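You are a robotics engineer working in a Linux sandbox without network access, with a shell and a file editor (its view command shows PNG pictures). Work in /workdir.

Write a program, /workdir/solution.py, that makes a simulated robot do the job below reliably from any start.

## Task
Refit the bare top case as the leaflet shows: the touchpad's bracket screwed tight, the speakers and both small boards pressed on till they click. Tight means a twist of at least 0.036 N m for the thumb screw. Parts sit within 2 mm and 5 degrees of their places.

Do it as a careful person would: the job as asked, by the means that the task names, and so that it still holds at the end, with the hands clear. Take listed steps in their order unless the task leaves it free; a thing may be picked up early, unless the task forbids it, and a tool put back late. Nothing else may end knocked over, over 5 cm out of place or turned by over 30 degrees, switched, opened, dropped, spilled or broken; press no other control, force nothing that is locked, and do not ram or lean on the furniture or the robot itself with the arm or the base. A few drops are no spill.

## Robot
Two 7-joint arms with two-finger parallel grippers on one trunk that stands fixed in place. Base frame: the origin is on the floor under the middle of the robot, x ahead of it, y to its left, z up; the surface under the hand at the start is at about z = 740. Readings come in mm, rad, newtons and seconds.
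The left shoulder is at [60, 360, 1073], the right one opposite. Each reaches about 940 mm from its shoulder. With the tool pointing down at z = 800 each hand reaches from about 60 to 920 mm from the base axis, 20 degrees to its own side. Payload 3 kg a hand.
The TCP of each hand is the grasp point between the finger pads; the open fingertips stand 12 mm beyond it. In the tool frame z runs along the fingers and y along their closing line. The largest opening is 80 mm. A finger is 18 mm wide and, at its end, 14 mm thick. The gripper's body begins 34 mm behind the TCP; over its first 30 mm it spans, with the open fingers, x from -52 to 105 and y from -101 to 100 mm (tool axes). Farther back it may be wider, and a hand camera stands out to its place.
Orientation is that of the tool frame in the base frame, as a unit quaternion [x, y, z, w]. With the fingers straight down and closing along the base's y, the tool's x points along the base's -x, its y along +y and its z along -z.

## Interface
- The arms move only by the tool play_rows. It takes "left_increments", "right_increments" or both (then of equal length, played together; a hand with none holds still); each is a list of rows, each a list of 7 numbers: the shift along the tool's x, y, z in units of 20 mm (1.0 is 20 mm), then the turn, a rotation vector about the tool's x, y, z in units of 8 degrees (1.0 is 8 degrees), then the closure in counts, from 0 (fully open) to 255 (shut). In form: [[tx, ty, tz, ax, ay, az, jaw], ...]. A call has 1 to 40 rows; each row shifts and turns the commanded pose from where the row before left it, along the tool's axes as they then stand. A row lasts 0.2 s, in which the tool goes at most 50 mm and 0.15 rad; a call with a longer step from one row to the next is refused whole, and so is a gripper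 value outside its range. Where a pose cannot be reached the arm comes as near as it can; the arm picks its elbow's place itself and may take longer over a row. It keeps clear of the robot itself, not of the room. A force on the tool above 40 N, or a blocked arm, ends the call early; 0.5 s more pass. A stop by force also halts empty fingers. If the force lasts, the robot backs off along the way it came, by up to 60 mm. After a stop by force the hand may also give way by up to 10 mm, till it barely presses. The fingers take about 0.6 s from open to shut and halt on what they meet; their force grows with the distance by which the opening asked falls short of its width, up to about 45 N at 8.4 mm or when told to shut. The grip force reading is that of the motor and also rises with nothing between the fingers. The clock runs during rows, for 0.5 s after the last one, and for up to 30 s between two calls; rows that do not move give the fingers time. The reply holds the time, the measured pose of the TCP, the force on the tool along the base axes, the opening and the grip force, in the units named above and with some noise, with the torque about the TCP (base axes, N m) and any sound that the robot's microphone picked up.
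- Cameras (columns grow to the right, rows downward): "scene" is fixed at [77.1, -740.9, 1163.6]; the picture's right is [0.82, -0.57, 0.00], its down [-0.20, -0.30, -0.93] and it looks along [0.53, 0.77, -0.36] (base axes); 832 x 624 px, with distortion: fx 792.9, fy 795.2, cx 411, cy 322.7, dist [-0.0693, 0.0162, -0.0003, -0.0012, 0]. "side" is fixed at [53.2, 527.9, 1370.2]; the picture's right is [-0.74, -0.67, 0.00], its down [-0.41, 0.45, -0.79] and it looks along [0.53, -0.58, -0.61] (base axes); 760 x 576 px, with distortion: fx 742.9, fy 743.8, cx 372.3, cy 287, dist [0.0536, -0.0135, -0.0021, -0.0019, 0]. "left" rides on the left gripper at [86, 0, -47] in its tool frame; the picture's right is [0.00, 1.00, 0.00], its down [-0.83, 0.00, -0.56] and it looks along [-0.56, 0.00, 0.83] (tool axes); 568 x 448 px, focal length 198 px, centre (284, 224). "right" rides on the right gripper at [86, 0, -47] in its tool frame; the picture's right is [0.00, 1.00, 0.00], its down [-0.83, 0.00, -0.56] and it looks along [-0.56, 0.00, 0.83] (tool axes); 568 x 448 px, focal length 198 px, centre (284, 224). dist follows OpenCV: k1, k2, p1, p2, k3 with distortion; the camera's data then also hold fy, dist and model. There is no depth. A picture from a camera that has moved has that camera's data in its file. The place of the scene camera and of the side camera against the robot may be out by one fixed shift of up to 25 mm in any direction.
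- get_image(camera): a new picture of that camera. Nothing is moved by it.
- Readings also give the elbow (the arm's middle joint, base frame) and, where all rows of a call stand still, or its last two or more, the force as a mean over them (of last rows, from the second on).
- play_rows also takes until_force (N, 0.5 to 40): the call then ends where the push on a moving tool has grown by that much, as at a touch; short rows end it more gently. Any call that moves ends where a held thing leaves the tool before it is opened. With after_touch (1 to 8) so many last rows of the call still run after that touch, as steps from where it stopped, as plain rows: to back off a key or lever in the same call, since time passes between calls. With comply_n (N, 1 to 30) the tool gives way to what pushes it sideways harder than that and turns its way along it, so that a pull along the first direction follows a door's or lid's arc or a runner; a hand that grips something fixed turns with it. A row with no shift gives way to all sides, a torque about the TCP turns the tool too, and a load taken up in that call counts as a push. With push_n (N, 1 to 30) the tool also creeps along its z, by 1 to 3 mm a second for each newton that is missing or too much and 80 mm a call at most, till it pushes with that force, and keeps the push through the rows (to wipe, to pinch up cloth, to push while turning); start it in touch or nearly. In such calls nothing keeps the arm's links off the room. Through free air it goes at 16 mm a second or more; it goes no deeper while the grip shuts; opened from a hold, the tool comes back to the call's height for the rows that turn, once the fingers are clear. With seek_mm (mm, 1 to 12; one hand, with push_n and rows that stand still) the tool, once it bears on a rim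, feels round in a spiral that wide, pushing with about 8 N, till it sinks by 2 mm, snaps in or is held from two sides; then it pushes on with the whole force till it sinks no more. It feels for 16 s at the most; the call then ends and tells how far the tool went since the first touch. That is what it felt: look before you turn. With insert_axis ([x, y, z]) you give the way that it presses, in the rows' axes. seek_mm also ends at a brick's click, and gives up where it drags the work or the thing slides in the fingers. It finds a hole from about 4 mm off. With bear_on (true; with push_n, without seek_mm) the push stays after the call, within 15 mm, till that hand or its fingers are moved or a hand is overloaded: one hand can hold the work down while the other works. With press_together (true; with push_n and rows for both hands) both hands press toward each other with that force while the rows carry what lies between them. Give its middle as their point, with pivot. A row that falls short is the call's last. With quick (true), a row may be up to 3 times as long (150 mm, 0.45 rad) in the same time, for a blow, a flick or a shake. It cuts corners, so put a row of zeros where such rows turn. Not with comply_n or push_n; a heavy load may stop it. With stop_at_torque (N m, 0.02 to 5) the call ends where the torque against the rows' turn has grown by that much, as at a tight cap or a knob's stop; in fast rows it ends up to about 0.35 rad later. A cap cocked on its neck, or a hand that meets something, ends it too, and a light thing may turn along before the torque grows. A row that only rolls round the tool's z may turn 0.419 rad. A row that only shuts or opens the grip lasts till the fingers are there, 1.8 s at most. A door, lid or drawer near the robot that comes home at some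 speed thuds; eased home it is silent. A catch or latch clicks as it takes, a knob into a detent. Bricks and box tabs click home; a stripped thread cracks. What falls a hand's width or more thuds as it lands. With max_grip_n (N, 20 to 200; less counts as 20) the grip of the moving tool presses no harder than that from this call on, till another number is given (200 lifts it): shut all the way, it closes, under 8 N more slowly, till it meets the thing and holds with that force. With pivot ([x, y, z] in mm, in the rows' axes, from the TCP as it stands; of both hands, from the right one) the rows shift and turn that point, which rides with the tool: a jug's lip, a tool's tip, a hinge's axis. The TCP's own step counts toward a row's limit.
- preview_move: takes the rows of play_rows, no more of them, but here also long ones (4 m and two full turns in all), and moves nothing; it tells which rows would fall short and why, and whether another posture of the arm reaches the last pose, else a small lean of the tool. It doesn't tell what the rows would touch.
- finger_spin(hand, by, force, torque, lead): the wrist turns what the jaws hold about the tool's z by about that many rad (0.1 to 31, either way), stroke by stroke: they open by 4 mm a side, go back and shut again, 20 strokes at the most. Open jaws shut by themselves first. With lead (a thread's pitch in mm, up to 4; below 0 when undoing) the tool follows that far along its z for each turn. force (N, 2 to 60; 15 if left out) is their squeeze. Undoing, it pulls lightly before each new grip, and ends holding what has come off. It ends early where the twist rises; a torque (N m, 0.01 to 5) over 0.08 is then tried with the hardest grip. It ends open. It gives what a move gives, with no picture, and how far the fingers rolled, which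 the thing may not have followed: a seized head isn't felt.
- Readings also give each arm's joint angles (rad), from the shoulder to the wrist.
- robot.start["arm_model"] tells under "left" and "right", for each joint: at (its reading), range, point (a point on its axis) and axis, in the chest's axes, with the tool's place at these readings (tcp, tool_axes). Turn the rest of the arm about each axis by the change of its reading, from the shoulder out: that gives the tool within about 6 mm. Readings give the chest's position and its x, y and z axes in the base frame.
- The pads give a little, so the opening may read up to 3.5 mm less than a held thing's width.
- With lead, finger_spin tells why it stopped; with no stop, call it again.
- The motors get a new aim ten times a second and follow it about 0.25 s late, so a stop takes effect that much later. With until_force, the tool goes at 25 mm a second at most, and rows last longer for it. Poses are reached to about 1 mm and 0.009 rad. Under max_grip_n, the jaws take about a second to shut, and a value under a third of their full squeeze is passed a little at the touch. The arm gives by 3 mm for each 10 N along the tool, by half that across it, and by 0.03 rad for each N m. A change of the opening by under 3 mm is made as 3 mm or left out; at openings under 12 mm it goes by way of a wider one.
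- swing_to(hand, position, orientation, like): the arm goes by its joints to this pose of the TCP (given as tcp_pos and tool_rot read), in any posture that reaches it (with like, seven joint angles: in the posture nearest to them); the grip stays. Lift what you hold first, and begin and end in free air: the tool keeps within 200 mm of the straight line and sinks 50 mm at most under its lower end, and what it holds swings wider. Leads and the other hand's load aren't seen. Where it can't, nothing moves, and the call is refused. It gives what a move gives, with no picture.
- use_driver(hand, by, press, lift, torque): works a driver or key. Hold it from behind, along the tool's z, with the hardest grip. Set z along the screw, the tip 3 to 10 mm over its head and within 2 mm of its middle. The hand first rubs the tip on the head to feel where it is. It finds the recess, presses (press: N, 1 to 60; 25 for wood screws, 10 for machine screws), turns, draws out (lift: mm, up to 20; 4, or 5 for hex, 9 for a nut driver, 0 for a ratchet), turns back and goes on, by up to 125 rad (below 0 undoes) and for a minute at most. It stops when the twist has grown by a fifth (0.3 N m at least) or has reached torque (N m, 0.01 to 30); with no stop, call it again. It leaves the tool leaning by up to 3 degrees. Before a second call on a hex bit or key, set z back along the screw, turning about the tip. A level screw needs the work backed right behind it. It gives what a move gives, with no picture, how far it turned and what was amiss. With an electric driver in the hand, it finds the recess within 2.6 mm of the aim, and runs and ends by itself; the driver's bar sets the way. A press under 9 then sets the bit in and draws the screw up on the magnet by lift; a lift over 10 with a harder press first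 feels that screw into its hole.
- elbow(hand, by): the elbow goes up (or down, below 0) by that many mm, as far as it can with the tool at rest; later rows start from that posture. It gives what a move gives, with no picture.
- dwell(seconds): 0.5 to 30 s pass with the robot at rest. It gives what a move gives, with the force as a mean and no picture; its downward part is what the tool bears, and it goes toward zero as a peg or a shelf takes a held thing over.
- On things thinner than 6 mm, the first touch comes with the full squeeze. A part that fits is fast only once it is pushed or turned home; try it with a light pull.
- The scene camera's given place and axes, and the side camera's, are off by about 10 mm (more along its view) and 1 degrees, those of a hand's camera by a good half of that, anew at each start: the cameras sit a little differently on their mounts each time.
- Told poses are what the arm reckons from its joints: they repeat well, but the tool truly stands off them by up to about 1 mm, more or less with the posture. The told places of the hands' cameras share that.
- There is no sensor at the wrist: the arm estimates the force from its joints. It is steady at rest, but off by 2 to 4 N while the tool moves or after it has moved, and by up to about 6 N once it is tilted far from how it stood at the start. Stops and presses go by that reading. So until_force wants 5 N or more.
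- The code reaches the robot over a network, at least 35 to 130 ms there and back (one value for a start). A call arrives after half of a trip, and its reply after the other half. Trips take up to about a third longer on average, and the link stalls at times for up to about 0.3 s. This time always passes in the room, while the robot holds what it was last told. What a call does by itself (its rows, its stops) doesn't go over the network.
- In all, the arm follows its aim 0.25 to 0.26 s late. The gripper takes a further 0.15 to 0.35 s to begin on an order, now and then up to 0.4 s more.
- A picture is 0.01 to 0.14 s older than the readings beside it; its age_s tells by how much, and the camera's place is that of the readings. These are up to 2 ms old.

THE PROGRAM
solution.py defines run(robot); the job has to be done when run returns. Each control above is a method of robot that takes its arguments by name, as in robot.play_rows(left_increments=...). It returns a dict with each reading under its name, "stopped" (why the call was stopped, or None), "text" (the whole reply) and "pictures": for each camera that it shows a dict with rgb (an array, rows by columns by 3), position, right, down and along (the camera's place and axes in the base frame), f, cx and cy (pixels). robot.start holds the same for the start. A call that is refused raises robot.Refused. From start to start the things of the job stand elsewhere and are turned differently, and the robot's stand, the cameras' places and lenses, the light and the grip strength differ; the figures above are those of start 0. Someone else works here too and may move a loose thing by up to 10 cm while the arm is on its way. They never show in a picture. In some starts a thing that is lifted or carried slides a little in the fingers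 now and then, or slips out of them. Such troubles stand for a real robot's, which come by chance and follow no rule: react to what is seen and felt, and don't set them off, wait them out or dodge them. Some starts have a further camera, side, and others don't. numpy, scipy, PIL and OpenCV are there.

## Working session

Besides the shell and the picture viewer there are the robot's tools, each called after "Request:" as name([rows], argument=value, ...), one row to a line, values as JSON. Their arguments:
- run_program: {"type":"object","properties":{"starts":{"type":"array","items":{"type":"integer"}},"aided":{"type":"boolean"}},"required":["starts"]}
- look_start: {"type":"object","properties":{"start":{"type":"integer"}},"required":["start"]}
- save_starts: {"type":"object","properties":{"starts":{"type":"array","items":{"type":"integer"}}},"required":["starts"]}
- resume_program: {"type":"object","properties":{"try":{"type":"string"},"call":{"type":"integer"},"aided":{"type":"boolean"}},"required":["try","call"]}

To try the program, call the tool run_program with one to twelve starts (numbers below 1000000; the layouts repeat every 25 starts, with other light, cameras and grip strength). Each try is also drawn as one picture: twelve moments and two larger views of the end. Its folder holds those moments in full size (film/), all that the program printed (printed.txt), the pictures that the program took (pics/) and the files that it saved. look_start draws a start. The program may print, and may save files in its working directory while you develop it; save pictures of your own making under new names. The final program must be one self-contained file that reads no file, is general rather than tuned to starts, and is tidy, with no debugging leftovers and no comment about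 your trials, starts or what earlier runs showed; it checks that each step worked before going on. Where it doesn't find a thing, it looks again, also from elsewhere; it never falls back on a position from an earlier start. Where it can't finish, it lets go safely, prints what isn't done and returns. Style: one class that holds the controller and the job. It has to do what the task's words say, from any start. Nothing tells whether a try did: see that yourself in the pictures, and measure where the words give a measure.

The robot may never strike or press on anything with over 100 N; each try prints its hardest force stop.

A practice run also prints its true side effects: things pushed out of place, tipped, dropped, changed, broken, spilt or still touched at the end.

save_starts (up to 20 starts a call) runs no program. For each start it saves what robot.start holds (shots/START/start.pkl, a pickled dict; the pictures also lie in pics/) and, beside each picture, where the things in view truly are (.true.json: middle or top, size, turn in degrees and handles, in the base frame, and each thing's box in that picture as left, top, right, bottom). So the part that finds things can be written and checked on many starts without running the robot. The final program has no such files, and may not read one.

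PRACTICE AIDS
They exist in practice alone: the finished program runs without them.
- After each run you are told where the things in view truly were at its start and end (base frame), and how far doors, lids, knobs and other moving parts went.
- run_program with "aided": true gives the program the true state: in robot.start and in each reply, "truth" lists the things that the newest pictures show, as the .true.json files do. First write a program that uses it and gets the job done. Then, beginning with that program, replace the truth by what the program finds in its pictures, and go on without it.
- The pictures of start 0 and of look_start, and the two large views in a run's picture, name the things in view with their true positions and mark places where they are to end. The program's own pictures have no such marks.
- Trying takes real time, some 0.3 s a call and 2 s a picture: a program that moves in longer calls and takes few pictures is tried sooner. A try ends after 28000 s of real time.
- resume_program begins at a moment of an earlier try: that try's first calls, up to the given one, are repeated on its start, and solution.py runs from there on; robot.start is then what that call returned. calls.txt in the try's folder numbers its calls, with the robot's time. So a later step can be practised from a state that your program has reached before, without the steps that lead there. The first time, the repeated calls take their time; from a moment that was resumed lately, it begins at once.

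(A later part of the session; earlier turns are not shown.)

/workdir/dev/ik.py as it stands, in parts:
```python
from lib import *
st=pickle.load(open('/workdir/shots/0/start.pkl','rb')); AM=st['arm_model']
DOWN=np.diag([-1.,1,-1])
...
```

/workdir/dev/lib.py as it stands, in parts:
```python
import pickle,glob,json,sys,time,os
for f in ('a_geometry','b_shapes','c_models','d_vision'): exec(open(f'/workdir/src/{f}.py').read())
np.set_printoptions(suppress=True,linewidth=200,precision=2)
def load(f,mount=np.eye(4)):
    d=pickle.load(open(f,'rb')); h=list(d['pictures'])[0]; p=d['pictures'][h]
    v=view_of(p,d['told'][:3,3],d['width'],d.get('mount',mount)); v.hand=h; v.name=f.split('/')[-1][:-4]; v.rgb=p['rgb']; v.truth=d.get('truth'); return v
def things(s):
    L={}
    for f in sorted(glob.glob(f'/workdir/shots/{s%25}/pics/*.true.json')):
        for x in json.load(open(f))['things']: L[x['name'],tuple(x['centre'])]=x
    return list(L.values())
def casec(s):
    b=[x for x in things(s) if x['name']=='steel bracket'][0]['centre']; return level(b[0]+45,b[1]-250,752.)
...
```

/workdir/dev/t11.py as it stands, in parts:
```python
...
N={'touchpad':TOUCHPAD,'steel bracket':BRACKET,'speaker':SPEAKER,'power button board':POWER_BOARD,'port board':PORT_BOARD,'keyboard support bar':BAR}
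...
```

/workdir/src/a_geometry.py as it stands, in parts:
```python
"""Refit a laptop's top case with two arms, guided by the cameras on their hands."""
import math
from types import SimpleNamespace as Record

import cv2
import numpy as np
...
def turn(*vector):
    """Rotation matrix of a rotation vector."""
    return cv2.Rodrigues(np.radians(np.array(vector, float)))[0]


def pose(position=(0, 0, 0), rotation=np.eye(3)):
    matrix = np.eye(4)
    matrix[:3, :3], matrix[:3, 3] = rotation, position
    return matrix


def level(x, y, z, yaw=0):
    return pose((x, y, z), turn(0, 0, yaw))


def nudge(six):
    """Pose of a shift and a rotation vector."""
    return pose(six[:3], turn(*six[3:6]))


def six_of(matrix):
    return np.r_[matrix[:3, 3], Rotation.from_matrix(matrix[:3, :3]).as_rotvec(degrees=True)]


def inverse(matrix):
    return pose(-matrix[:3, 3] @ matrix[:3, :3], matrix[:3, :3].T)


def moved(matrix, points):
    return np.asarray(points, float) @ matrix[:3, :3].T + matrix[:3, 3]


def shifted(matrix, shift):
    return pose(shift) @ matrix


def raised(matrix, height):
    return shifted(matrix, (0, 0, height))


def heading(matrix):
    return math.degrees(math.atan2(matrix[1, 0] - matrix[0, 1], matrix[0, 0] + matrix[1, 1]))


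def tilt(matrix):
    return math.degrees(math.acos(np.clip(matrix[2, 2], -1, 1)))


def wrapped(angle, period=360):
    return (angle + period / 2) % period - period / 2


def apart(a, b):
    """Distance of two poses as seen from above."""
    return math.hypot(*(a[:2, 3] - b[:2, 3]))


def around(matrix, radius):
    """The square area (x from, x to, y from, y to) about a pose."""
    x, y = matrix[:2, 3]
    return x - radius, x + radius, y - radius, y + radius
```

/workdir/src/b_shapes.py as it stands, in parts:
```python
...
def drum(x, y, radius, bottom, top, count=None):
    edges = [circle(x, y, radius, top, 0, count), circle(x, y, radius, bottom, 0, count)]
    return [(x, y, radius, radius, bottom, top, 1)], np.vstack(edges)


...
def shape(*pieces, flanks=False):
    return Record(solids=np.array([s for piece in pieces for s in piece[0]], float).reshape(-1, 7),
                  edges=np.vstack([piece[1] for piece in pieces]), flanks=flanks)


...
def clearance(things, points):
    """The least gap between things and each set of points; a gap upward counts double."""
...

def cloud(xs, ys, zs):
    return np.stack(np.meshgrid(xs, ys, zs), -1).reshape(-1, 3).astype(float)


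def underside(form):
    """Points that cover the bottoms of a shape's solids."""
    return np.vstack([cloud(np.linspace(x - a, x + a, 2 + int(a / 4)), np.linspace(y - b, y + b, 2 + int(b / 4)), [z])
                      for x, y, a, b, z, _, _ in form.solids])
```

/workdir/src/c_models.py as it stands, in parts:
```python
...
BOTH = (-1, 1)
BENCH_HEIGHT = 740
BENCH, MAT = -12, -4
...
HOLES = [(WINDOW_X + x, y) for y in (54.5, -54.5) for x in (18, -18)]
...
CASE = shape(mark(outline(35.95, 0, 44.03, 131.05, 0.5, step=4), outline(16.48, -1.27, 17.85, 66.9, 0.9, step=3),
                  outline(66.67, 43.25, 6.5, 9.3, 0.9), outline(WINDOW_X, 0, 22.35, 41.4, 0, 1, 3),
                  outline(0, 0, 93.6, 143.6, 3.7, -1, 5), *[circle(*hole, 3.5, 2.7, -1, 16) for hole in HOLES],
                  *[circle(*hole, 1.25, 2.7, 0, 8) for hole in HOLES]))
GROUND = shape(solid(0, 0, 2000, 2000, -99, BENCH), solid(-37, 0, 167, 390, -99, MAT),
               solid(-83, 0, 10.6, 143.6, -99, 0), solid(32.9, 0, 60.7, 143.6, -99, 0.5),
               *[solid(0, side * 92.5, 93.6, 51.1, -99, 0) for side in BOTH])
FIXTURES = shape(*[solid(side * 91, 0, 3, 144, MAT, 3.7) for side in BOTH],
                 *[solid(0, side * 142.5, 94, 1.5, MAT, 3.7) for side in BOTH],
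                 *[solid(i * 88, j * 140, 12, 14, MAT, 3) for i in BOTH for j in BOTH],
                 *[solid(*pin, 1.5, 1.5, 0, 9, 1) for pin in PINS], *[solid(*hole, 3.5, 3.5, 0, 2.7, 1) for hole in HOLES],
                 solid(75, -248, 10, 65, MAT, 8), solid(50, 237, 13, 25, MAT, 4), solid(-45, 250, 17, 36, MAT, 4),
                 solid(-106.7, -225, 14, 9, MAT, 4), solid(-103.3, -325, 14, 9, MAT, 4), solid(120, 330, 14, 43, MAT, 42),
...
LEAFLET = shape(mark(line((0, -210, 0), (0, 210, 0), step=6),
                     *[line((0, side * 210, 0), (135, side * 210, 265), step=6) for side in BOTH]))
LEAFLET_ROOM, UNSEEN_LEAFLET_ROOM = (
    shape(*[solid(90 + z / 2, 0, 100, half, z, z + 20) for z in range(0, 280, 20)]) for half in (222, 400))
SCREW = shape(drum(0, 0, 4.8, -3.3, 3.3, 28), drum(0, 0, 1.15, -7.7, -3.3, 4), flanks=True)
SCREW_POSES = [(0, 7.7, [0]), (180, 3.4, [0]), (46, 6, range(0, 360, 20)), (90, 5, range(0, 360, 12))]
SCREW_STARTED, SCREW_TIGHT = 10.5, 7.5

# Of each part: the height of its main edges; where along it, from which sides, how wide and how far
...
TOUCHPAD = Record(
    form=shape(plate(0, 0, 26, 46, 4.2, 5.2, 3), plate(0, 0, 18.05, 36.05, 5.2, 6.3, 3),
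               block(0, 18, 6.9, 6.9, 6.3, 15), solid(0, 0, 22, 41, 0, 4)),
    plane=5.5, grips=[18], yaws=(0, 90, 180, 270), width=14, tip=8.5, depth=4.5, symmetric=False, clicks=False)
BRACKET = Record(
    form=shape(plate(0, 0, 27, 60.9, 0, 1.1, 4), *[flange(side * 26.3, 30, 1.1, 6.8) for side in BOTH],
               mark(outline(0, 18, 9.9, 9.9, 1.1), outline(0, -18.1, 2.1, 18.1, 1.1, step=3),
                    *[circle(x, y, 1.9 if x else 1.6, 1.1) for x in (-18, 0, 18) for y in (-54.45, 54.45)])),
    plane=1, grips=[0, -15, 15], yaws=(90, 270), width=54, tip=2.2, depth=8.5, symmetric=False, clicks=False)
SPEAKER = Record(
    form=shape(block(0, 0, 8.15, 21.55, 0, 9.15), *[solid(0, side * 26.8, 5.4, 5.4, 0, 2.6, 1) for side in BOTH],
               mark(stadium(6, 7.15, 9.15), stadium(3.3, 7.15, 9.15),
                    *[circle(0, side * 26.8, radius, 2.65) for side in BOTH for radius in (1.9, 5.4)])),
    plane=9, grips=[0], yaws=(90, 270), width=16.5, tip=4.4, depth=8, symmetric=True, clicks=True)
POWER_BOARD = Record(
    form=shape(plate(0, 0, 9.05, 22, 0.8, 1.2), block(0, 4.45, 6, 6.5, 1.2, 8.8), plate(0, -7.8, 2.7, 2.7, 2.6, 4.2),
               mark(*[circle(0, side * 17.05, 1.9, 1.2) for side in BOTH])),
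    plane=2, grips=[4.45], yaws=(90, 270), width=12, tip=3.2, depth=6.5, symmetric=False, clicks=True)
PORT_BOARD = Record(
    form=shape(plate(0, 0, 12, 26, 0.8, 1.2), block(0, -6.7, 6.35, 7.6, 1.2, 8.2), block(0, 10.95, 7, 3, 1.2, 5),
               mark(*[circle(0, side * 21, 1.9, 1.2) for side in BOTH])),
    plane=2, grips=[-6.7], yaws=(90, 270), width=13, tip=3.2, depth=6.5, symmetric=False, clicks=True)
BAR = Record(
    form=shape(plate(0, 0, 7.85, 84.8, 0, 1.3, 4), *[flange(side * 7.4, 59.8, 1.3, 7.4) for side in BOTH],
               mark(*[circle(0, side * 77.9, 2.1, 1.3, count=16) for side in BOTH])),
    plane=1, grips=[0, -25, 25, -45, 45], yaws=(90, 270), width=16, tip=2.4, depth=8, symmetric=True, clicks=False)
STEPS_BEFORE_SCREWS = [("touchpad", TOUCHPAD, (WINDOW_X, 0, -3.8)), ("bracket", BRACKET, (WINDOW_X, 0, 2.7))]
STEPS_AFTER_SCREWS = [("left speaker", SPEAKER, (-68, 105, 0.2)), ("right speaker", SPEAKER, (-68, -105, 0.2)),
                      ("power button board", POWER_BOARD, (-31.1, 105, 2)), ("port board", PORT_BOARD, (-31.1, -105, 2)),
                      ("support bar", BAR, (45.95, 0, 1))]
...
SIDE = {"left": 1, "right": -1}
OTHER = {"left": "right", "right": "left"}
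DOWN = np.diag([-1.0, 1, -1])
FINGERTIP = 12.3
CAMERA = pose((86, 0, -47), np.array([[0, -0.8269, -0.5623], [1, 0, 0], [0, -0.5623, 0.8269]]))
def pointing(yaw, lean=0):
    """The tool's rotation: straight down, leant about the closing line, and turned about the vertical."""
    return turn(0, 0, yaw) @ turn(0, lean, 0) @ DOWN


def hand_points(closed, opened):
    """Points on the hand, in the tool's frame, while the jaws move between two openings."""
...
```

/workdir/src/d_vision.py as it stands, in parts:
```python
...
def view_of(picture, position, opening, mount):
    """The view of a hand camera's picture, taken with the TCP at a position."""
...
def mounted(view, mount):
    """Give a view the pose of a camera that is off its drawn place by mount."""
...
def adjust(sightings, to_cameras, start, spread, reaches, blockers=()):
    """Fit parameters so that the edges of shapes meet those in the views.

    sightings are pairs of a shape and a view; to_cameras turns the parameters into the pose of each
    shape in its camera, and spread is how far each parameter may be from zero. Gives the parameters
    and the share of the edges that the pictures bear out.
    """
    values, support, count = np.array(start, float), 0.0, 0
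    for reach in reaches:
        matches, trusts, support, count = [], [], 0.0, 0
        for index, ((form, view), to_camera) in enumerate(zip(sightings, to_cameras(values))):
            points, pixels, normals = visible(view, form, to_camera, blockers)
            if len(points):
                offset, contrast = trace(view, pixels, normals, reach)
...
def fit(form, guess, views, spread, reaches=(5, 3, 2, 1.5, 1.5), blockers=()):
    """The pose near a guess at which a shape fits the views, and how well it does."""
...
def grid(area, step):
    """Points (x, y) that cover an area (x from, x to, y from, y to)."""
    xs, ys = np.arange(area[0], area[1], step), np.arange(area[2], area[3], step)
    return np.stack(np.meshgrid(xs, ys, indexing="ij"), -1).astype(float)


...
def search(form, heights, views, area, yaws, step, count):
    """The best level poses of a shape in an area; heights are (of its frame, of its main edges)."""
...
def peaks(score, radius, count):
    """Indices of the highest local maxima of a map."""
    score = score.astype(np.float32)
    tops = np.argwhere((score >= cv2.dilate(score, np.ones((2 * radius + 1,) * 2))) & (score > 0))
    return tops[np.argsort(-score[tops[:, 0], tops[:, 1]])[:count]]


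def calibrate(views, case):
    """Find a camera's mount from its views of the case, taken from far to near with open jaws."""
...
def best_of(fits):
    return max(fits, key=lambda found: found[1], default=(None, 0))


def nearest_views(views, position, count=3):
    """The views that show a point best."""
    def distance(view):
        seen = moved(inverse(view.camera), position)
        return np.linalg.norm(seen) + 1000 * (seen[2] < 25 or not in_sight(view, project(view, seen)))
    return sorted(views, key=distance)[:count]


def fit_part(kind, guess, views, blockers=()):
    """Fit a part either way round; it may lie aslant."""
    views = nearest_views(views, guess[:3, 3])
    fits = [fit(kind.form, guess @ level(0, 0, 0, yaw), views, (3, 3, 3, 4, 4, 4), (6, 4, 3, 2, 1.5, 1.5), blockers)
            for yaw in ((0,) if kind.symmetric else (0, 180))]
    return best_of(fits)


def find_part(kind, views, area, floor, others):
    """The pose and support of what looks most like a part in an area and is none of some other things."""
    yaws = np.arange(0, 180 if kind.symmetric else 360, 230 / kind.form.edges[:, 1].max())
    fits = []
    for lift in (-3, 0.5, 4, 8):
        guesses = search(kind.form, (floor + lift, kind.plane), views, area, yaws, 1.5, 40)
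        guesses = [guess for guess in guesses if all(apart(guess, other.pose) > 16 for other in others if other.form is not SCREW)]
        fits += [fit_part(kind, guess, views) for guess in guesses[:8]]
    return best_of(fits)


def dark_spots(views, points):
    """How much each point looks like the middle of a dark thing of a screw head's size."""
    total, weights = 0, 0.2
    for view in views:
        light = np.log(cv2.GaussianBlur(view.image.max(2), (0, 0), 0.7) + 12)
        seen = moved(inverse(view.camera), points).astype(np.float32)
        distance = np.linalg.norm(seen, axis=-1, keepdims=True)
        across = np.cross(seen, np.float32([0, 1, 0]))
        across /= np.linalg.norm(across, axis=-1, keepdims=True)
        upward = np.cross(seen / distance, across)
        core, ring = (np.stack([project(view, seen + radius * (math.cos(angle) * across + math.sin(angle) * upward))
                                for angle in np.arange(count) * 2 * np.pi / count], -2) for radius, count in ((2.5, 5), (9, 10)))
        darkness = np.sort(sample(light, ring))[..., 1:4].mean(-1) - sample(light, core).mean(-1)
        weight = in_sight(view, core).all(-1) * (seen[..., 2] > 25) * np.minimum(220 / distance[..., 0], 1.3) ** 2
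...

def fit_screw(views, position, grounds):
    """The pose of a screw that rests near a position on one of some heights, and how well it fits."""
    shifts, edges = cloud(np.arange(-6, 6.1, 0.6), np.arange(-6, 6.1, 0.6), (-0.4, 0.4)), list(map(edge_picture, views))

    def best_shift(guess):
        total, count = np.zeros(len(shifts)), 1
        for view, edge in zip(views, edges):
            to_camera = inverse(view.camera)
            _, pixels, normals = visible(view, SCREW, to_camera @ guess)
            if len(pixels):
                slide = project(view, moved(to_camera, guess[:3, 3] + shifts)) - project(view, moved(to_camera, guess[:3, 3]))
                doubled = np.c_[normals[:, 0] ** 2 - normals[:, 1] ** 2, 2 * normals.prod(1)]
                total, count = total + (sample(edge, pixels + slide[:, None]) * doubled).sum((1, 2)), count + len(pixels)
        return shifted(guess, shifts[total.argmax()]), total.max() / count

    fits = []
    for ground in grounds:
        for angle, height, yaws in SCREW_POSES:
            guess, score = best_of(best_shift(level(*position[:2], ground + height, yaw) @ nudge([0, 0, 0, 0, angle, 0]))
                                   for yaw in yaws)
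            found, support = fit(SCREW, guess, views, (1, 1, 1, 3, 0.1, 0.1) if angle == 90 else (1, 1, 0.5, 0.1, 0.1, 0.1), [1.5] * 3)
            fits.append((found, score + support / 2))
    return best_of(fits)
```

```bash
cd /workdir && python - <<'E'
s=open('src/a_geometry.py').read()
s=s.replace("import math\nfrom types","import math\nfrom functools import partial\nfrom itertools import product\nfrom types")
s=s.replace('''def shifted(matrix, shift):''','''def carried(matrices, points):
    """The same points at each of several poses."""
    matrices = np.asarray(matrices)
    return points @ matrices[:, :3, :3].transpose(0, 2, 1) + matrices[:, None, :3, 3]


def shifted(matrix, shift):''')
s=s.replace('''def nudge(six):''','''def tipped(angle):
    return pose(rotation=turn(0, angle, 0))


def nudge(six):''')
open('src/a_geometry.py','w').write(s.rstrip()+"\n\n\n")
s=open('src/b_shapes.py').read()
s=s.replace('''def cloud(xs, ys, zs):''','''def surface(things, points):
    """The height of the things' tops at points (x, y)."""
    heights = np.zeros(points.shape[:-1])
    for thing in things:
        local = (points - thing.pose[:2, 3]) @ thing.pose[:2, :2]
        for x, y, a, b, _, top, _ in thing.form.solids:
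            inside = (np.abs(local - (x, y)) < (a, b)).all(-1)
            heights = np.maximum(heights, inside * (thing.pose[2, 3] + top))
    return heights


def cloud(xs, ys, zs):''')
open('src/b_shapes.py','w').write(s.rstrip()+"\n\n\n")
s=open('src/c_models.py').read()
s=s.replace('''SCREW_POSES = [(0, 7.7, [0]), (180, 3.4, [0]), (46, 6, range(0, 360, 20)), (90, 5, range(0, 360, 12))]
SCREW_STARTED, SCREW_TIGHT = 10.5, 7.5
''','''SCREW_HEAD = shape(drum(0, 0, 4.8, -3.3, 3.3, 28), flanks=True)
THUMB_SCREW = Record(form=SCREW, depth=2)
UPRIGHT, LEANING, LYING, UPSIDE_DOWN = 0, 46, 90, 180
SCREW_HEIGHT = {UPRIGHT: 7.7, LEANING: 5.9, LYING: 4.9, UPSIDE_DOWN: 3.4}
SCREW_STARTED, SCREW_TIGHT = 10.5, 7.5
''')
open('src/c_models.py','w').write(s.rstrip()+"\n\n\n")
s=open('src/d_vision.py').read()
s=s.replace("def fit_screw(views, position, grounds):\n    \"\"\"The pose of a screw that rests near a position on one of some heights, and how well it fits.\"\"\"",
"def fit_screw(views, position, floors):\n    \"\"\"The pose of a screw that rests on one of the floors near a position, and how well it fits.\"\"\"")
old=s[s.index("    fits = []\n    for ground in grounds"):]
new='''    fits = []
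    for ground in np.unique(surface(floors, position[:2] + shifts[:, :2]).round()):
        for angle, height in SCREW_HEIGHT.items():
            guess, score = best_of(best_shift(level(*position[:2], ground + height, yaw) @ tipped(angle))
                                   for yaw in (range(0, 360, 12) if angle % 180 else [0]))
            found, support = fit(SCREW, guess, views, screw_spread(guess), [1.5] * 3)
            rests = abs(surface(floors, found[:2, 3]) - ground) < 1.5
            fits.append((found, score + support / 2 - 0.15 * (not rests)))
    return best_of(fits)


def screw_spread(screw):
    """How far a screw may be off its pose: it turns only about the vertical."""
    return np.r_[1, 1, 1, 0.1 + 3 * np.abs(screw[2, :3]) * (1, 1, 0)]


def posture(screw):
    return min(SCREW_HEIGHT, key=lambda angle: abs(angle - tilt(screw)))


'''
s=s.replace(old,new)
open('src/d_vision.py','w').write(s)
E
cat > src/e_grips.py <<'E'
# ---------------------------------------------------------------- grips
# A grip is the tool's pose in a thing's frame, once that frame is spun about its z as symmetry allows.

def grip(tool, width, opening, spin=0, cost=0.0, entry=0):
    """entry is how far back along its x the tool comes down before it slides to the grip."""
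    return Record(tool=tool, width=width, opening=opening, spin=level(0, 0, 0, spin), cost=cost, entry=entry)


def part_grips(kind):
    grips = []
    for spin, along, yaw, lean in product((0, 180) if kind.symmetric else [0], kind.grips, kind.yaws, LEANS):
        rotation = pointing(yaw, lean)
        middle = rotation @ (-np.clip(lean / 4, -4, 6), 0, FINGERTIP)
        corner = rotation @ (-9 * np.sign(lean), 0, FINGERTIP)
        tool = pose((-middle[0], along - middle[1], kind.tip - corner[2]), rotation)
        grips.append(grip(tool, kind.width, kind.width + 8, spin, abs(along - kind.grips[0]) / 20))
    return grips


def screw_tool(angle, yaw, lean, aside, reach):
    """The tool at a tipped screw: its head lies aside along the tool's x, and the fingertips reach past it."""
    rotation = turn(0, -angle, 0) @ pointing(yaw, lean)
    return pose(-rotation @ (aside, 0, FINGERTIP - reach), rotation)


def driving_grips():
    return [grip(screw_tool(UPRIGHT, 0, 0, 0, 1.7), 9.6, 15, spin) for spin in range(0, 360, 15)]


def head_grips(angle, squarely=False):
    """Grips on a screw's head; squarely is across the plane in which it is tipped."""
    turns = [(0, yaw) if angle % 180 else (yaw, 0) for yaw in range(0, 360, 180 if squarely else 15)]
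    grips = []
    for (spin, yaw), lean, aside in product(turns, LEANS, (0, -3, 3, -5, 5)):
        corner = (9 + aside * np.sign(lean)) * math.sin(math.radians(abs(lean)))
        reach = min(3.5, (SCREW_HEIGHT[angle] - 1.3 - corner) / math.cos(math.radians(lean)))
        if reach > (2.4 if angle % 180 else 1):
            cost = abs(aside) / 3 + 2 * abs(math.sin(math.radians(2 * yaw))) + 3.5 - reach
            grips.append(grip(screw_tool(angle, yaw, lean, aside, reach), 10, 16, spin, cost))
    return grips


def shank_grips(angle):
    if angle == LYING:
        return [grip(screw_tool(LYING, 0, 0, -12.3, 3.6), 2.3, 8, entry=1.8)]
    return [grip(screw_tool(UPSIDE_DOWN, 180, 0, 0, -3.8), 2.3, 12, spin) for spin in range(0, 360, 15)]


E
cat > src/f_class.py <<'E'
# ---------------------------------------------------------------- the controller and the job

WIDE, HOVER = 80, 25
ATTEMPTS = 12
QUICK_STROKES = 18
# Places of the left hand for looking the job board over, from far to near: x, y, z, yaw, lean.
LOOKOUTS = [(-40, 290, 150, 0, 15), (25, 250, 125, -70, 0), (-60, 20, 130, 0, 15), (-50, 0, 75, 0, 0), (-50, 0, 75, -120, 0)]


class Refit:
    """Drives both arms through the leaflet's steps. A mishap raises RuntimeError, and the step begins anew."""

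    def __init__(self, robot):
        self.robot, self.reading = robot, robot.start
        self.shoulder = {hand: np.add(robot.start["chest position"], robot.start["arm_model"][hand]["point"][0])
                         for hand in SIDE}
        self.aim = {hand: self.told(hand) for hand in SIDE}
        self.opening = dict.fromkeys(SIDE, WIDE)
        self.mount = {}
        self.case = self.leaflet = self.held = None
        self.things, self.spots = [], []
        self.surveys = self.clicks = 0

    # ------------------------------------------------------------ the job

    def run(self):
        before, after = ([(name, partial(self.install, kind, level(*seat))) for name, kind, seat in parts]
                         for parts in (STEPS_BEFORE_SCREWS, STEPS_AFTER_SCREWS))
        screws = [(f"thumb screw {number}", partial(self.fasten, level(*hole, SCREW_STARTED)))
                  for number, hole in enumerate(HOLES, 1)]
        steps = [("finding the case", self.get_ready)] + before + screws + after
        while steps and self.persist(*steps[0]):
            steps.pop(0)
        self.persist("clearing the hands", self.retire)
        print("Not done: " + ", ".join(name for name, _ in steps) if steps else "The top case is refitted.")

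    def persist(self, name, step):
        """Try a step until it says that it is done."""
        for _ in range(ATTEMPTS):
            try:
                self.let_go()
                if step():
                    return True
            except (RuntimeError, self.robot.Refused) as mishap:
                print(f"{name}: {mishap}")
        return False

    def get_ready(self):
        self.find_case()
        self.survey()
        self.find_screws()
        return True

    def retire(self):
        for hand in SIDE if self.case is not None else ():
            self.cross(hand, self.parking(hand))
        return True

    def install(self, kind, seat):
        """Put a part on its seat, and press it on if it is one that clicks."""
        part = self.part_for(kind, seat)
        self.make_room(part, seat)
        grips = part_grips(kind)
        plan = self.plan(part, grips, [(self.case @ seat, 0)])
        self.examine(part, plan and plan.hand)
        if kind.clicks or not self.sits(part, seat):
            plan = self.plan(part, grips, [(self.case @ seat, 0)])
            if not plan:
                self.set_aside(part)
                return False
            self.pick(part, plan)
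            self.press_home(seat)
            self.release()
            self.examine(part, plan.hand)
        part.done = self.sits(part, seat)
        if not part.done:
            raise RuntimeError("it does not sit in its place")
        return True

    def press_home(self, seat):
        hand, kind, clicks = self.held.hand, self.held.kind, self.clicks
        travel = 3.5 if kind.clicks else 1.8
        self.line_up(seat)
        self.feel(hand, (0, 0, -kind.depth - 6))
        if self.height_over(seat) > travel:
            self.push(hand, 10)
        if self.height_over(seat) > travel:
            self.push(hand, 10, seek_mm=2.5)
        if self.height_over(seat) > travel:
            raise RuntimeError("it does not go down onto its seat")
        for force in (16, 26, 35):
            if kind.clicks and self.clicks == clicks:
                self.feel(hand, (0, 0, -16), force, speed=1.2)
        if kind.clicks and self.clicks == clicks and self.height_over(seat) > 0.8:
            raise RuntimeError("it does not click")

    def sits(self, part, seat):
        error = inverse(self.case @ seat) @ part.pose
        turned = wrapped(heading(error), 180 if part.kind.symmetric else 360)
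        return np.linalg.norm(error[:3, 3]) < 1.7 and abs(turned) < 3 and tilt(error) < 4

    def fasten(self, hole):
        """Start a screw in a hole and turn it tight."""
        screw = self.screw_for(hole)
        if not screw.started:
            self.make_room(screw, hole)
            self.examine(screw)
            plan = posture(screw.pose) == UPRIGHT and self.plan(screw, driving_grips(), [(self.case @ hole, 0)])
            if not plan:
                self.set_aside(screw)
                return False
            self.pick(screw, plan)
            self.line_up(hole)
            self.feel(plan.hand, (0, 0, -8), speed=1.5)
            self.run_down()
        tight = self.tighten(screw)
        height = self.head_height(screw.hand, hole)
        screw.started = height < SCREW_STARTED - 1
        screw.done = tight and height < SCREW_TIGHT + 1
        if not screw.done:
            raise RuntimeError("it is not tight yet" if screw.started else "its thread has not taken")
        screw.pose = raised(self.case @ hole, SCREW_TIGHT - SCREW_STARTED)
        return True

    def run_down(self):
        """Turn the held screw most of its way in, by quarter turns that keep the fingers off the pins."""
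        screw, hand = self.held, self.held.hand
        axis, self.held = self.aim[hand], None
        screw.pose, screw.axis = self.told(hand) @ inverse(screw.grip.tool), axis
        self.play(hand, [(axis @ level(0, 0, 0, angle), 0) for angle in (22.5, 45)])
        for stroke in range(QUICK_STROKES):
            back = [(axis @ level(0, 0, stroke / 8, angle), 14.5) for angle in np.linspace(45, -45, 5)]
            forth = [(axis @ level(0, 0, (stroke + step / 4) / 8, 22.5 * step - 45), 0) for step in range(5)]
            self.play(hand, back + forth)
            if not self.holds(hand, screw.grip):
                raise RuntimeError("the screw has left its hole")
        screw.started = True

    def tighten(self, screw):
        """Turn a started screw on until it takes the twist; tells whether it did."""
        hand, start = screw.hand, screw.axis @ level(0, 0, 2.4, -43)
        if np.linalg.norm(self.aim[hand][:3, 3] - start[:3, 3]) > 5:
            self.opening[hand] = 15
            self.travel(hand, raised(start, HOVER))
        self.jaws(hand, 15)
        for _ in range(8):
            self.move(hand, start, speed=8)
            self.note(self.robot.finger_spin(hand=hand, by=1.5, force=15, torque=0.055, lead=0.5))
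            self.aim[hand], self.opening[hand] = self.told(hand), max(15, self.width(hand))
            tight = "rose to the torque" in self.reading["text"]
            if tight or "hold nothing" in self.reading["text"]:
                break
        self.withdraw(hand)
        return tight

    # ------------------------------------------------------------ making room

    def make_room(self, newcomer, seat):
        """Set aside what lies on a seat or where the fingers will be."""
        room = Record(pose=self.case @ seat, form=newcomer.form)
        for thing in self.loose():
            for _ in range(4):
                footprint = moved(thing.pose, underside(thing.form)) * (1, 1, 0) + (0, 0, room.pose[2, 3])
                if thing is not newcomer and clearance([room], footprint) < 23:
                    self.examine(thing)
                    self.set_aside(thing)

    def set_aside(self, thing):
        """Bring a thing to the free strip that both hands reach; a screw is stood upright on the way if it can be."""
        if thing.form is not SCREW:
            ways = [(part_grips(thing.kind), UPRIGHT)]
        else:
            angle = posture(thing.pose)
            ways = [(head_grips(angle), angle)]
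            if angle == LEANING:
                ways.insert(0, (head_grips(angle, squarely=True), UPRIGHT))
            elif angle != UPRIGHT and (plan := self.plan(thing, shank_grips(angle))):
                self.pick(thing, plan)
                self.hand_over()
                return self.put_down()
        for grips, angle in ways:
            if plan := self.plan(thing, grips, self.free_places(thing, angle)):
                self.pick(thing, plan)
                return self.set_down(plan.target)
        if thing.form is not SCREW:
            raise RuntimeError("no grip reaches the part")
        self.sweep(thing)

    def hand_over(self):
        """Pass a screw that is held by its shank to the other hand, which takes it by its head."""
        screw, giver = self.held, self.held.hand
        taker, grasp = OTHER[giver], driving_grips()[0]
        x, _, z = moved(self.case, (-150, 0, 105))
        self.travel(giver, level(x, 0, z, 90 * SIDE[taker]) @ tipped(LYING) @ screw.grip.tool)
        meeting = self.told(giver) @ inverse(screw.grip.tool) @ grasp.tool
        self.opening[taker] = 24
        self.cross(taker, meeting @ level(0, 0, -60))
        self.settle(taker, meeting @ level(0, 0, -10))
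        self.feel(taker, 10 * meeting[:3, 2])
        self.jaws(taker, 0)
        if self.holds(taker, grasp):
            screw.hand, screw.grip, screw.angle = taker, grasp, UPRIGHT
        empty = OTHER[screw.hand]
        self.jaws(empty, 20)
        self.move(empty, shifted(self.aim[empty], (0, 60 * SIDE[empty], 0)), speed=15)

    def sweep(self, screw):
        """Push a screw that the fingers cannot get round out of its corner."""
        obstacles, options = self.obstacles(screw), []
        for hand, direction, height, side in product(SIDE, range(0, 360, 15), (0, 1.2, 2.4), BOTH):
            start = pose(screw.pose[:3, 3] + (0, 0, FINGERTIP + height), pointing(direction + 90 * side))
            shift = turn(0, 0, direction) @ (16, 0, 0)
            room = clearance(obstacles, screw.pose[:3, 3] + np.outer((0.4, 0.7, 1), shift)[:, None] + (0, 0, 2) - (0, 0, 3))
            effort = self.effort(hand, [start, shifted(start, shift)], (15, 15), obstacles).sum()
            options.append((effort + height - room.sum() / 3, hand, start, shift))
        cost, hand, start, shift = min(options, key=lambda option: option[0])
        if cost == np.inf:
            raise RuntimeError("the fingers cannot get at the screw")
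        self.opening[hand] = 15
        self.travel(hand, raised(start, HOVER))
        self.come_down(hand, start)
        self.feel(hand, shift, 8)
        screw.pose = shifted(screw.pose, shift * 0.85)
        self.withdraw(hand)

    def free_places(self, thing, angle):
        """Poses, each with a cost, at which a thing tipped by an angle can rest on the strip before the case."""
        height = MAT + (SCREW_HEIGHT[angle] if thing.form is SCREW else 0)
        places = [level(x, y, height, yaw) @ tipped(angle)
                  for x, y, yaw in product((-175, -150), range(-180, 181, 30), range(-180, 180, 30))]
        points = carried(places, underside(thing.form))
        gaps = clearance(self.obstacles(thing)[1:], moved(self.case, points * (1, 1, 0) + (0, 0, MAT)))
        options = []
        for place, gap, nearest in zip(places, gaps, points[..., 0].min(1)):
            if gap > 8 and nearest > -198:
                turned = 0 if thing.form is SCREW else abs(heading(place)) / 30
                options.append((self.case @ place, (40 - gap) / 5 + abs((self.case @ place)[1, 3]) / 100 + turned))
        return sorted(options, key=lambda option: option[1])[:72]

    # ------------------------------------------------------------ finding things

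    def find_case(self):
        for place in ((420, 200, 1000), (480, 280, 1040), None):
            fits = [fit(CASE, guess, [view], (20, 20, 10, 1.5, 1.5, 5), (6, 4, 3, 2, 1.5))
                    for view in map(self.look, SIDE)
                    for guess in search(CASE, (BENCH_HEIGHT - BENCH, 0.5), [view], (350, 950, -400, 400), range(0, 360, 4), 4, 3)]
            found, support = best_of(fits)
            if support > 0.5:
                self.case = level(*found[:2, 3], BENCH_HEIGHT - BENCH, heading(found))
                return
            for hand in SIDE if place else ():
                self.move(hand, pose(np.multiply(place, (1, SIDE[hand], 1)), pointing(0)))
        raise RuntimeError("the case is not in sight")

    def survey(self):
        """Look the job board over with both hands, each time from other places, and note what lies where."""
        ahead, inward, lower, swing = [(0, 0, 0, 0), (50, -50, 30, -30), (-70, 60, 40, 20)][self.surveys % 3]
        self.surveys += 1
        views = []
        for hand, side in SIDE.items():
            own, self.opening[hand] = [], WIDE
            for x, y, z, yaw, lean in LOOKOUTS:
                place = pose((x + ahead, side * (y - inward * (y > 100)), max(z - lower, 65)), pointing(side * (yaw + swing), lean))
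                self.travel(hand, self.within_reach(hand, self.case @ place))
                own.append(self.look(hand))
            if hand not in self.mount:
                mount, case, support = calibrate(own, self.case)
                if support < 0.6:
                    raise RuntimeError(f"the {hand} camera does not show the case clearly")
                self.mount[hand], self.case = mount, case
            views += [mounted(view, self.mount[hand]) for view in own]
        self.find_leaflet(views)
        self.things = [thing for thing in self.things if thing.done or thing.form is SCREW]
        area = np.repeat(self.case[:2, 3], 2) + (-250, 220, -430, 430)
        for kind in (BRACKET, TOUCHPAD, SPEAKER, SPEAKER, PORT_BOARD, BAR, POWER_BOARD):
            if sum(thing.kind is kind for thing in self.things) < 1 + (kind is SPEAKER):
                found, support = find_part(kind, views, area, self.case[2, 3], self.things)
                if support > 0.5:
                    self.add(kind, found)
        self.spots = self.screw_spots(views, area, 10)

    def find_leaflet(self, views):
        area = np.repeat(self.case[:2, 3], 2) + (145, 280, -200, 200)
        found, support = best_of(fit(LEAFLET, guess, views, (9, 9, 1, 0.1, 0.1, 3), (8, 6, 4, 2, 1.5))
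                                 for guess in search(LEAFLET, (self.case[2, 3] + BENCH, 0), views, area, range(-20, 21), 3, 8))
        if support > 0.55:
            self.leaflet = Record(pose=found, form=LEAFLET_ROOM)

    def screw_spots(self, views, area, count, searched=None):
        """Places in an area that may hold a screw and are not taken by a known thing, the likeliest first."""
        points = grid(area, 1.5)
        points = np.dstack([points, surface(self.floors(), points) + 6])
        darkness = dark_spots(views, points)
        known = [thing for thing in self.obstacles(searched)[1:] if not any(thing is floor for floor in self.floors())]
        spots = [(points[i, j], darkness[i, j]) for i, j in peaks(darkness, 5, 80)
                 if clearance(known, points[None, i, j] - (0, 0, 5)) > 2.5][:2 * count]
        rated = [(spot, dark + fit_screw(nearest_views(views, spot), spot, self.floors())[1]) for spot, dark in spots]
        return [spot for spot, _ in sorted(rated, key=lambda item: -item[1])[:count]]

    def find_screws(self):
        """Look closely at the likely spots until all screws are known."""
        while self.spots and sum(thing.form is SCREW for thing in self.things) < len(HOLES):
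            spot = pose(self.spots.pop(0))
            if all(apart(spot, thing.pose) > 9 for thing in self.things):
                with suppress(RuntimeError):
                    self.examine(self.add(THUMB_SCREW, spot))

    def add(self, kind, place):
        self.things.append(Record(kind=kind, form=kind.form, pose=place, hand=None, views=[], done=False, started=False))
        return self.things[-1]

    def loose(self, kind=None):
        return [thing for thing in self.things if not thing.done and (kind is None or thing.kind is kind)]

    def part_for(self, kind, seat):
        """A loose part of a kind; of two, the one that lies farther to the seat's side."""
        if not self.loose(kind):
            self.survey()
        if not self.loose(kind):
            raise RuntimeError("the part is not in sight")
        return max(self.loose(kind), key=lambda part: part.pose[1, 3] * seat[1, 3])

    def screw_for(self, hole):
        """The loose screw that is nearest to a hole."""
        self.find_screws()
        if not self.loose(THUMB_SCREW):
            self.survey()
            self.find_screws()
        if not self.loose(THUMB_SCREW):
            raise RuntimeError("no screw is in sight")
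        return min(self.loose(THUMB_SCREW), key=lambda screw: apart(screw.pose, self.case @ hole))

    def examine(self, thing, hand=None):
        """Measure a thing from close by. Follow it if it has been moved, and forget it if it is gone."""
        for _ in range(3):
            expected = thing.pose
            thing.hand, thing.views = self.close_views(hand, expected[:3, 3], 3 if thing.form is SCREW else 2)
            thing.pose, hand = self.recognise(thing), None
            if thing.pose is None:
                break
            if apart(thing.pose, expected) < 20:
                return
        self.things = [other for other in self.things if other is not thing]
        raise RuntimeError("it is not where it was seen")

    def recognise(self, thing):
        """The pose of a thing in its views, at or near where it was; None if they do not show it."""
        others, area = [other for other in self.things if other is not thing], around(thing.pose, 130)
        if thing.form is SCREW:
            found, score = fit_screw(thing.views, thing.pose[:3, 3], self.floors())
            if score < 0.7:
                spots = self.screw_spots(thing.views, area, 2, thing)
                found, score = best_of([(found, score)] + [fit_screw(thing.views, spot, self.floors()) for spot in spots])
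            return found if score > 0.58 and all(apart(found, other.pose) > 7 for other in others) else None
        found, support = fit_part(thing.kind, thing.pose, thing.views, others)
        if support < 0.7:
            found, support = best_of([(found, support), find_part(thing.kind, thing.views, area, self.case[2, 3], others)])
        return found if support > 0.55 else None

    def close_views(self, hand, point, count):
        """The hand that has looked at a point from several sides, and its views."""
        tools = [pose(point + (0, 0, height) - back * pointing(yaw)[:, 0], pointing(yaw))
                 for yaw, back, height in product(range(0, 360, 20), (45, 0, -45, -90, -130), (40, 65, 100))]
        rays = np.array([(tool @ CAMERA)[:3, 3] - point for tool in tools])
        distances = np.linalg.norm(rays, axis=1)
        costs = {each: self.effort(each, tools, (WIDE, WIDE), self.obstacles(), 20) + distances / 20 for each in SIDE}
        hand = hand or min(SIDE, key=lambda each: costs[each].min() + 0.5 * self.is_parked(each))
        costs, views, self.opening[hand] = costs[hand], [], WIDE
        if costs.min() == np.inf:
            raise RuntimeError("it lies out of reach")
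        for _ in range(count):
            swings = np.array([self.yaw(hand, tool) for tool in tools]) - self.yaw(hand, self.aim[hand])
            best = np.argmin(costs + np.abs(swings) / 80)
            self.travel(hand, tools[best])
            views.append(self.look(hand))
            angles = np.degrees(np.arccos(np.clip(rays @ rays[best] / distances / distances[best], -1, 1)))
            costs = costs + np.maximum(45 - angles, 0) / 5
        return hand, views

    def confirm(self, thing, view):
        """Refine a thing's pose with one more view, and make sure that it still lies there."""
        others = [other for other in self.things if other is not thing]
        spread = screw_spread(thing.pose) if thing.form is SCREW else (2, 2, 2, 2, 2, 2)
        found, _ = fit(thing.form, thing.pose, thing.views + [view], spread, (3, 2, 1.5, 1.5), others)
        if apart(found, thing.pose) > 3 or fit(thing.form, found, [view], [0.2] * 6, (1.5, 1.5), others)[1] < 0.3:
            raise RuntimeError("it has been moved")
        thing.pose = found

    def head_height(self, hand, hole):
        """How high a screw's head stands over the case's floor at a hole; infinite if none does."""
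        _, views = self.close_views(hand, (self.case @ hole)[:3, 3], 2)
        self.refit_case(views)
        found, support = best_of(fit(SCREW_HEAD, raised(self.case @ hole, lift), views, (0.5, 0.5, 1, 0.1, 0.1, 0.1), (2, 1.5, 1.5))
                                 for lift in (-3, -2, -1, 0, 1))
        return (inverse(self.case) @ found)[2, 3] if support > 0.4 else np.inf

    def refit_case(self, views):
        """Measure the case anew; what is fitted to it goes along."""
        found, support = fit(CASE, self.case, views, (1.5, 1.5, 0.6, 0.02, 0.02, 0.3), (4, 3, 2, 1.5, 1.5), self.things)
        if support < 0.45:
            raise RuntimeError("the case is not where it was")
        for thing in self.things:
            if thing.done:
                thing.pose = found @ inverse(self.case) @ thing.pose
        self.case = found

    def refit_grip(self, view):
        """Measure how the held thing sits in the fingers, where it may have slid."""
        thing, tool = self.held, self.told(self.held.hand)
        guess, axes = tool @ inverse(thing.grip.tool), np.abs(thing.grip.tool[:3, :3])
        fits = []
        for shift, angle, reaches in ((0.3, 0.3, (1.5, 1.5)), (3, 5, (8, 6, 4, 3, 2, 1.5, 1.5))):
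            spread = np.r_[axes @ (shift, 0.1, shift), axes @ (0.2, angle, 0.2)]
            fits.append(fit(thing.form, guess, [view], spread, reaches))
        slid = fits[1][1] > fits[0][1] + 0.1
        if max(fits[0][1], fits[1][1]) < 0.3 or slid and thing.form is SCREW:
            raise RuntimeError("it has slid in the fingers")
        thing.pose = fits[int(slid)][0]
        thing.grip.tool = inverse(thing.pose) @ tool

    def look(self, hand):
        picture = self.robot.get_image(camera=hand)["pictures"][hand]
        return view_of(picture, self.told(hand)[:3, 3], self.width(hand), self.mount.get(hand, np.eye(4)))

    # ------------------------------------------------------------ planning

    def floors(self):
        """What a screw may rest on."""
        return [Record(pose=self.case, form=GROUND)] + [thing for thing in self.things if thing.done and thing.kind is BRACKET]

    def obstacles(self, but=None):
        """All that a hand may run into, the ground first."""
        leaflet = self.leaflet or Record(pose=self.case @ level(150, 0, BENCH), form=UNSEEN_LEAFLET_ROOM)
        fixed = [Record(pose=self.case, form=GROUND), Record(pose=self.case, form=FIXTURES), leaflet]
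        return fixed + [thing for thing in self.things if thing is not but and thing is not self.held]

    def easy_yaw(self, hand, tool):
        """The yaw at which the wrist is in the middle of its range."""
        x, y, _ = tool[:3, 3] - self.shoulder[hand]
        return math.degrees(math.atan2(y, x)) - SIDE[hand] * min(45, 90 - tilt(tool[:3, :3] @ DOWN))

    def yaw(self, hand, tool):
        easy = self.easy_yaw(hand, tool)
        return easy + wrapped(heading(tool[:3, :3] @ DOWN) - easy)

    def stretch(self, hand, tool):
        """How far the wrist is from the shoulder."""
        to_wrist = tool[:3, 3] - 207 * tool[:3, 2] - self.shoulder[hand]
        along = to_wrist @ tool[:3, 2]
        return math.hypot(along, np.linalg.norm(to_wrist - along * tool[:3, 2]) - 88)

    def strain(self, hand, tool):
        """How awkward a pose is for an arm; infinite if it is out of reach."""
        twist, stretch = abs(self.yaw(hand, tool) - self.easy_yaw(hand, tool)), self.stretch(hand, tool)
        if twist > 152 or stretch > 707:
            return np.inf
        return twist / 200 + max(0, twist - 110) / 20 + max(0, stretch - 680) / 10 + tilt(tool[:3, :3] @ DOWN) / 8

    def within_reach(self, hand, tool):
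        """A pose drawn toward the shoulder until the arm reaches it and the hand is clear of the room."""
        inward = (self.shoulder[hand] - tool[:3, 3]) * (1, 1, 0)
        tools = [shifted(tool, share * inward) for share in np.arange(0, 0.4, 0.02)]
        return tools[np.argmin(self.effort(hand, tools, (WIDE, WIDE), self.obstacles(), 20) + 0.3 * np.arange(len(tools)))]

    def effort(self, hand, tools, jaws, obstacles, margin=6):
        """The cost of each tool pose, by its strain and by the room that the jaws have between two openings."""
        costs = np.array([self.strain(hand, tool) for tool in tools])
        able = np.isfinite(costs)
        if able.any():
            gaps = clearance(obstacles, carried(np.array(tools)[able], hand_points(*jaws)))
            costs[able] += np.where(gaps > margin / 6, np.maximum(margin - gaps, 0) / 2, np.inf)
        return costs

    def plan(self, thing, grips, targets=None):
        """The easiest hand and grip that take a thing to one of the targets (poses with costs), or None."""
        best, obstacles = None, self.obstacles(thing)
        for hand in SIDE:
            tools = [thing.pose @ each.spin @ each.tool for each in grips]
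            costs = self.effort(hand, tools, (grips[0].width, grips[0].opening), obstacles)
            costs += np.array([each.cost for each in grips]) + (hand != thing.hand)
            for index in np.argsort(costs)[:40]:
                if costs[index] < (best.cost if best else np.inf):
                    target, cost = (None, 0) if targets is None else self.best_target(hand, grips[index], targets, obstacles)
                    if costs[index] + cost < (best.cost if best else np.inf):
                        best = Record(hand=hand, grip=grips[index], target=target, cost=costs[index] + cost)
        return best

    def best_target(self, hand, grasp, targets, obstacles):
        if not targets:
            return None, np.inf
        costs = self.effort(hand, [target @ grasp.tool for target, _ in targets], (grasp.width, grasp.opening), obstacles)
        costs += [cost for _, cost in targets]
        return targets[costs.argmin()][0], costs.min()

    # ------------------------------------------------------------ taking and leaving

    def pick(self, thing, plan):
        hand, grasp = plan.hand, Record(**vars(plan.grip))
        if thing.hand != hand:
            thing.hand, thing.views = self.close_views(hand, thing.pose[:3, 3], 2)
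        self.opening[hand] = grasp.opening
        self.travel(hand, raised(thing.pose @ grasp.spin @ grasp.tool, HOVER))
        self.confirm(thing, self.look(hand))
        goal = thing.pose @ grasp.spin @ grasp.tool
        self.come_down(hand, goal @ level(grasp.entry, 0, 0))
        if grasp.entry:
            self.move(hand, self.aim[hand] @ level(-grasp.entry - 0.7, 0, 0), speed=1)
        else:
            grasp.tool = grasp.tool @ nudge(six_of(inverse(goal) @ self.told(hand)) * (1, 0, 1, 0, 1, 0))
        self.jaws(hand, 0)
        if not self.holds(hand, grasp):
            raise RuntimeError("the fingers have missed it")
        self.held, thing.grip = thing, grasp
        thing.angle = posture(thing.pose) if thing.form is SCREW else UPRIGHT
        self.lift(hand)

    def come_down(self, hand, goal):
        """Lower open fingers to a pose, making sure that nothing is in their way."""
        self.settle(hand, raised(goal, 10))
        for _ in range(2):
            rest = self.told(hand)[2, 3] - goal[2, 3]
            if rest > 0.6:
                self.feel(hand, (0, 0, -rest))
        if self.told(hand)[2, 3] - goal[2, 3] > 1.5:
            raise RuntimeError("the fingers have met something")

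    def lift(self, hand):
        """Raise the held thing, unless something holds it fast."""
        if self.feel(hand, (0, 0, 12), 15, speed=4):
            self.release()
            raise RuntimeError("it is held fast")
        self.move(hand, raised(self.aim[hand], HOVER - 12), speed=12)

    def line_up(self, seat):
        """Bring the held thing just over its seat, by what the camera shows of both."""
        thing, hand = self.held, self.held.hand
        for height, approach in ((HOVER, self.travel), (thing.kind.depth + 3, partial(self.move, speed=8))):
            approach(hand, raised(self.case @ seat @ thing.grip.tool, height))
            view = self.look(hand)
            self.refit_grip(view)
            self.refit_case([view])
        self.settle(hand, raised(self.case @ seat @ thing.grip.tool, height), np.abs(thing.form.solids[:, 3]).max())

    def height_over(self, seat):
        return (self.told(self.held.hand) @ inverse(self.held.grip.tool))[2, 3] - (self.case @ seat)[2, 3]

    def set_down(self, target):
        hand, goal = self.held.hand, target @ self.held.grip.tool
        self.travel(hand, raised(goal, HOVER))
        self.move(hand, raised(goal, 6), speed=10)
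        self.feel(hand, (0, 0, -11), speed=1.5)
        self.release()

    def put_down(self):
        """Set the held thing on the free strip, or else right below the hand."""
        thing, hand = self.held, self.held.hand
        target, cost = self.best_target(hand, thing.grip, self.free_places(thing, thing.angle), self.obstacles())
        if cost < np.inf:
            return self.set_down(target)
        self.feel(hand, (0, 0, self.case[2, 3] + BENCH - self.told(hand)[2, 3]))
        self.release()

    def release(self):
        thing, hand, self.held = self.held, self.held.hand, None
        thing.pose = self.told(hand) @ inverse(thing.grip.tool)
        self.jaws(hand, thing.grip.opening)
        self.withdraw(hand)

    def withdraw(self, hand):
        self.resume(hand)
        self.move(hand, raised(self.aim[hand], HOVER), speed=10)

    def let_go(self):
        """Leave both hands empty and above the work."""
        for hand in SIDE if self.case is not None else ():
            is_low = self.told(hand)[2, 3] < self.case[2, 3] + 32
            if self.held and self.held.hand == hand:
                if is_low:
                    self.lift(hand)
                self.put_down()
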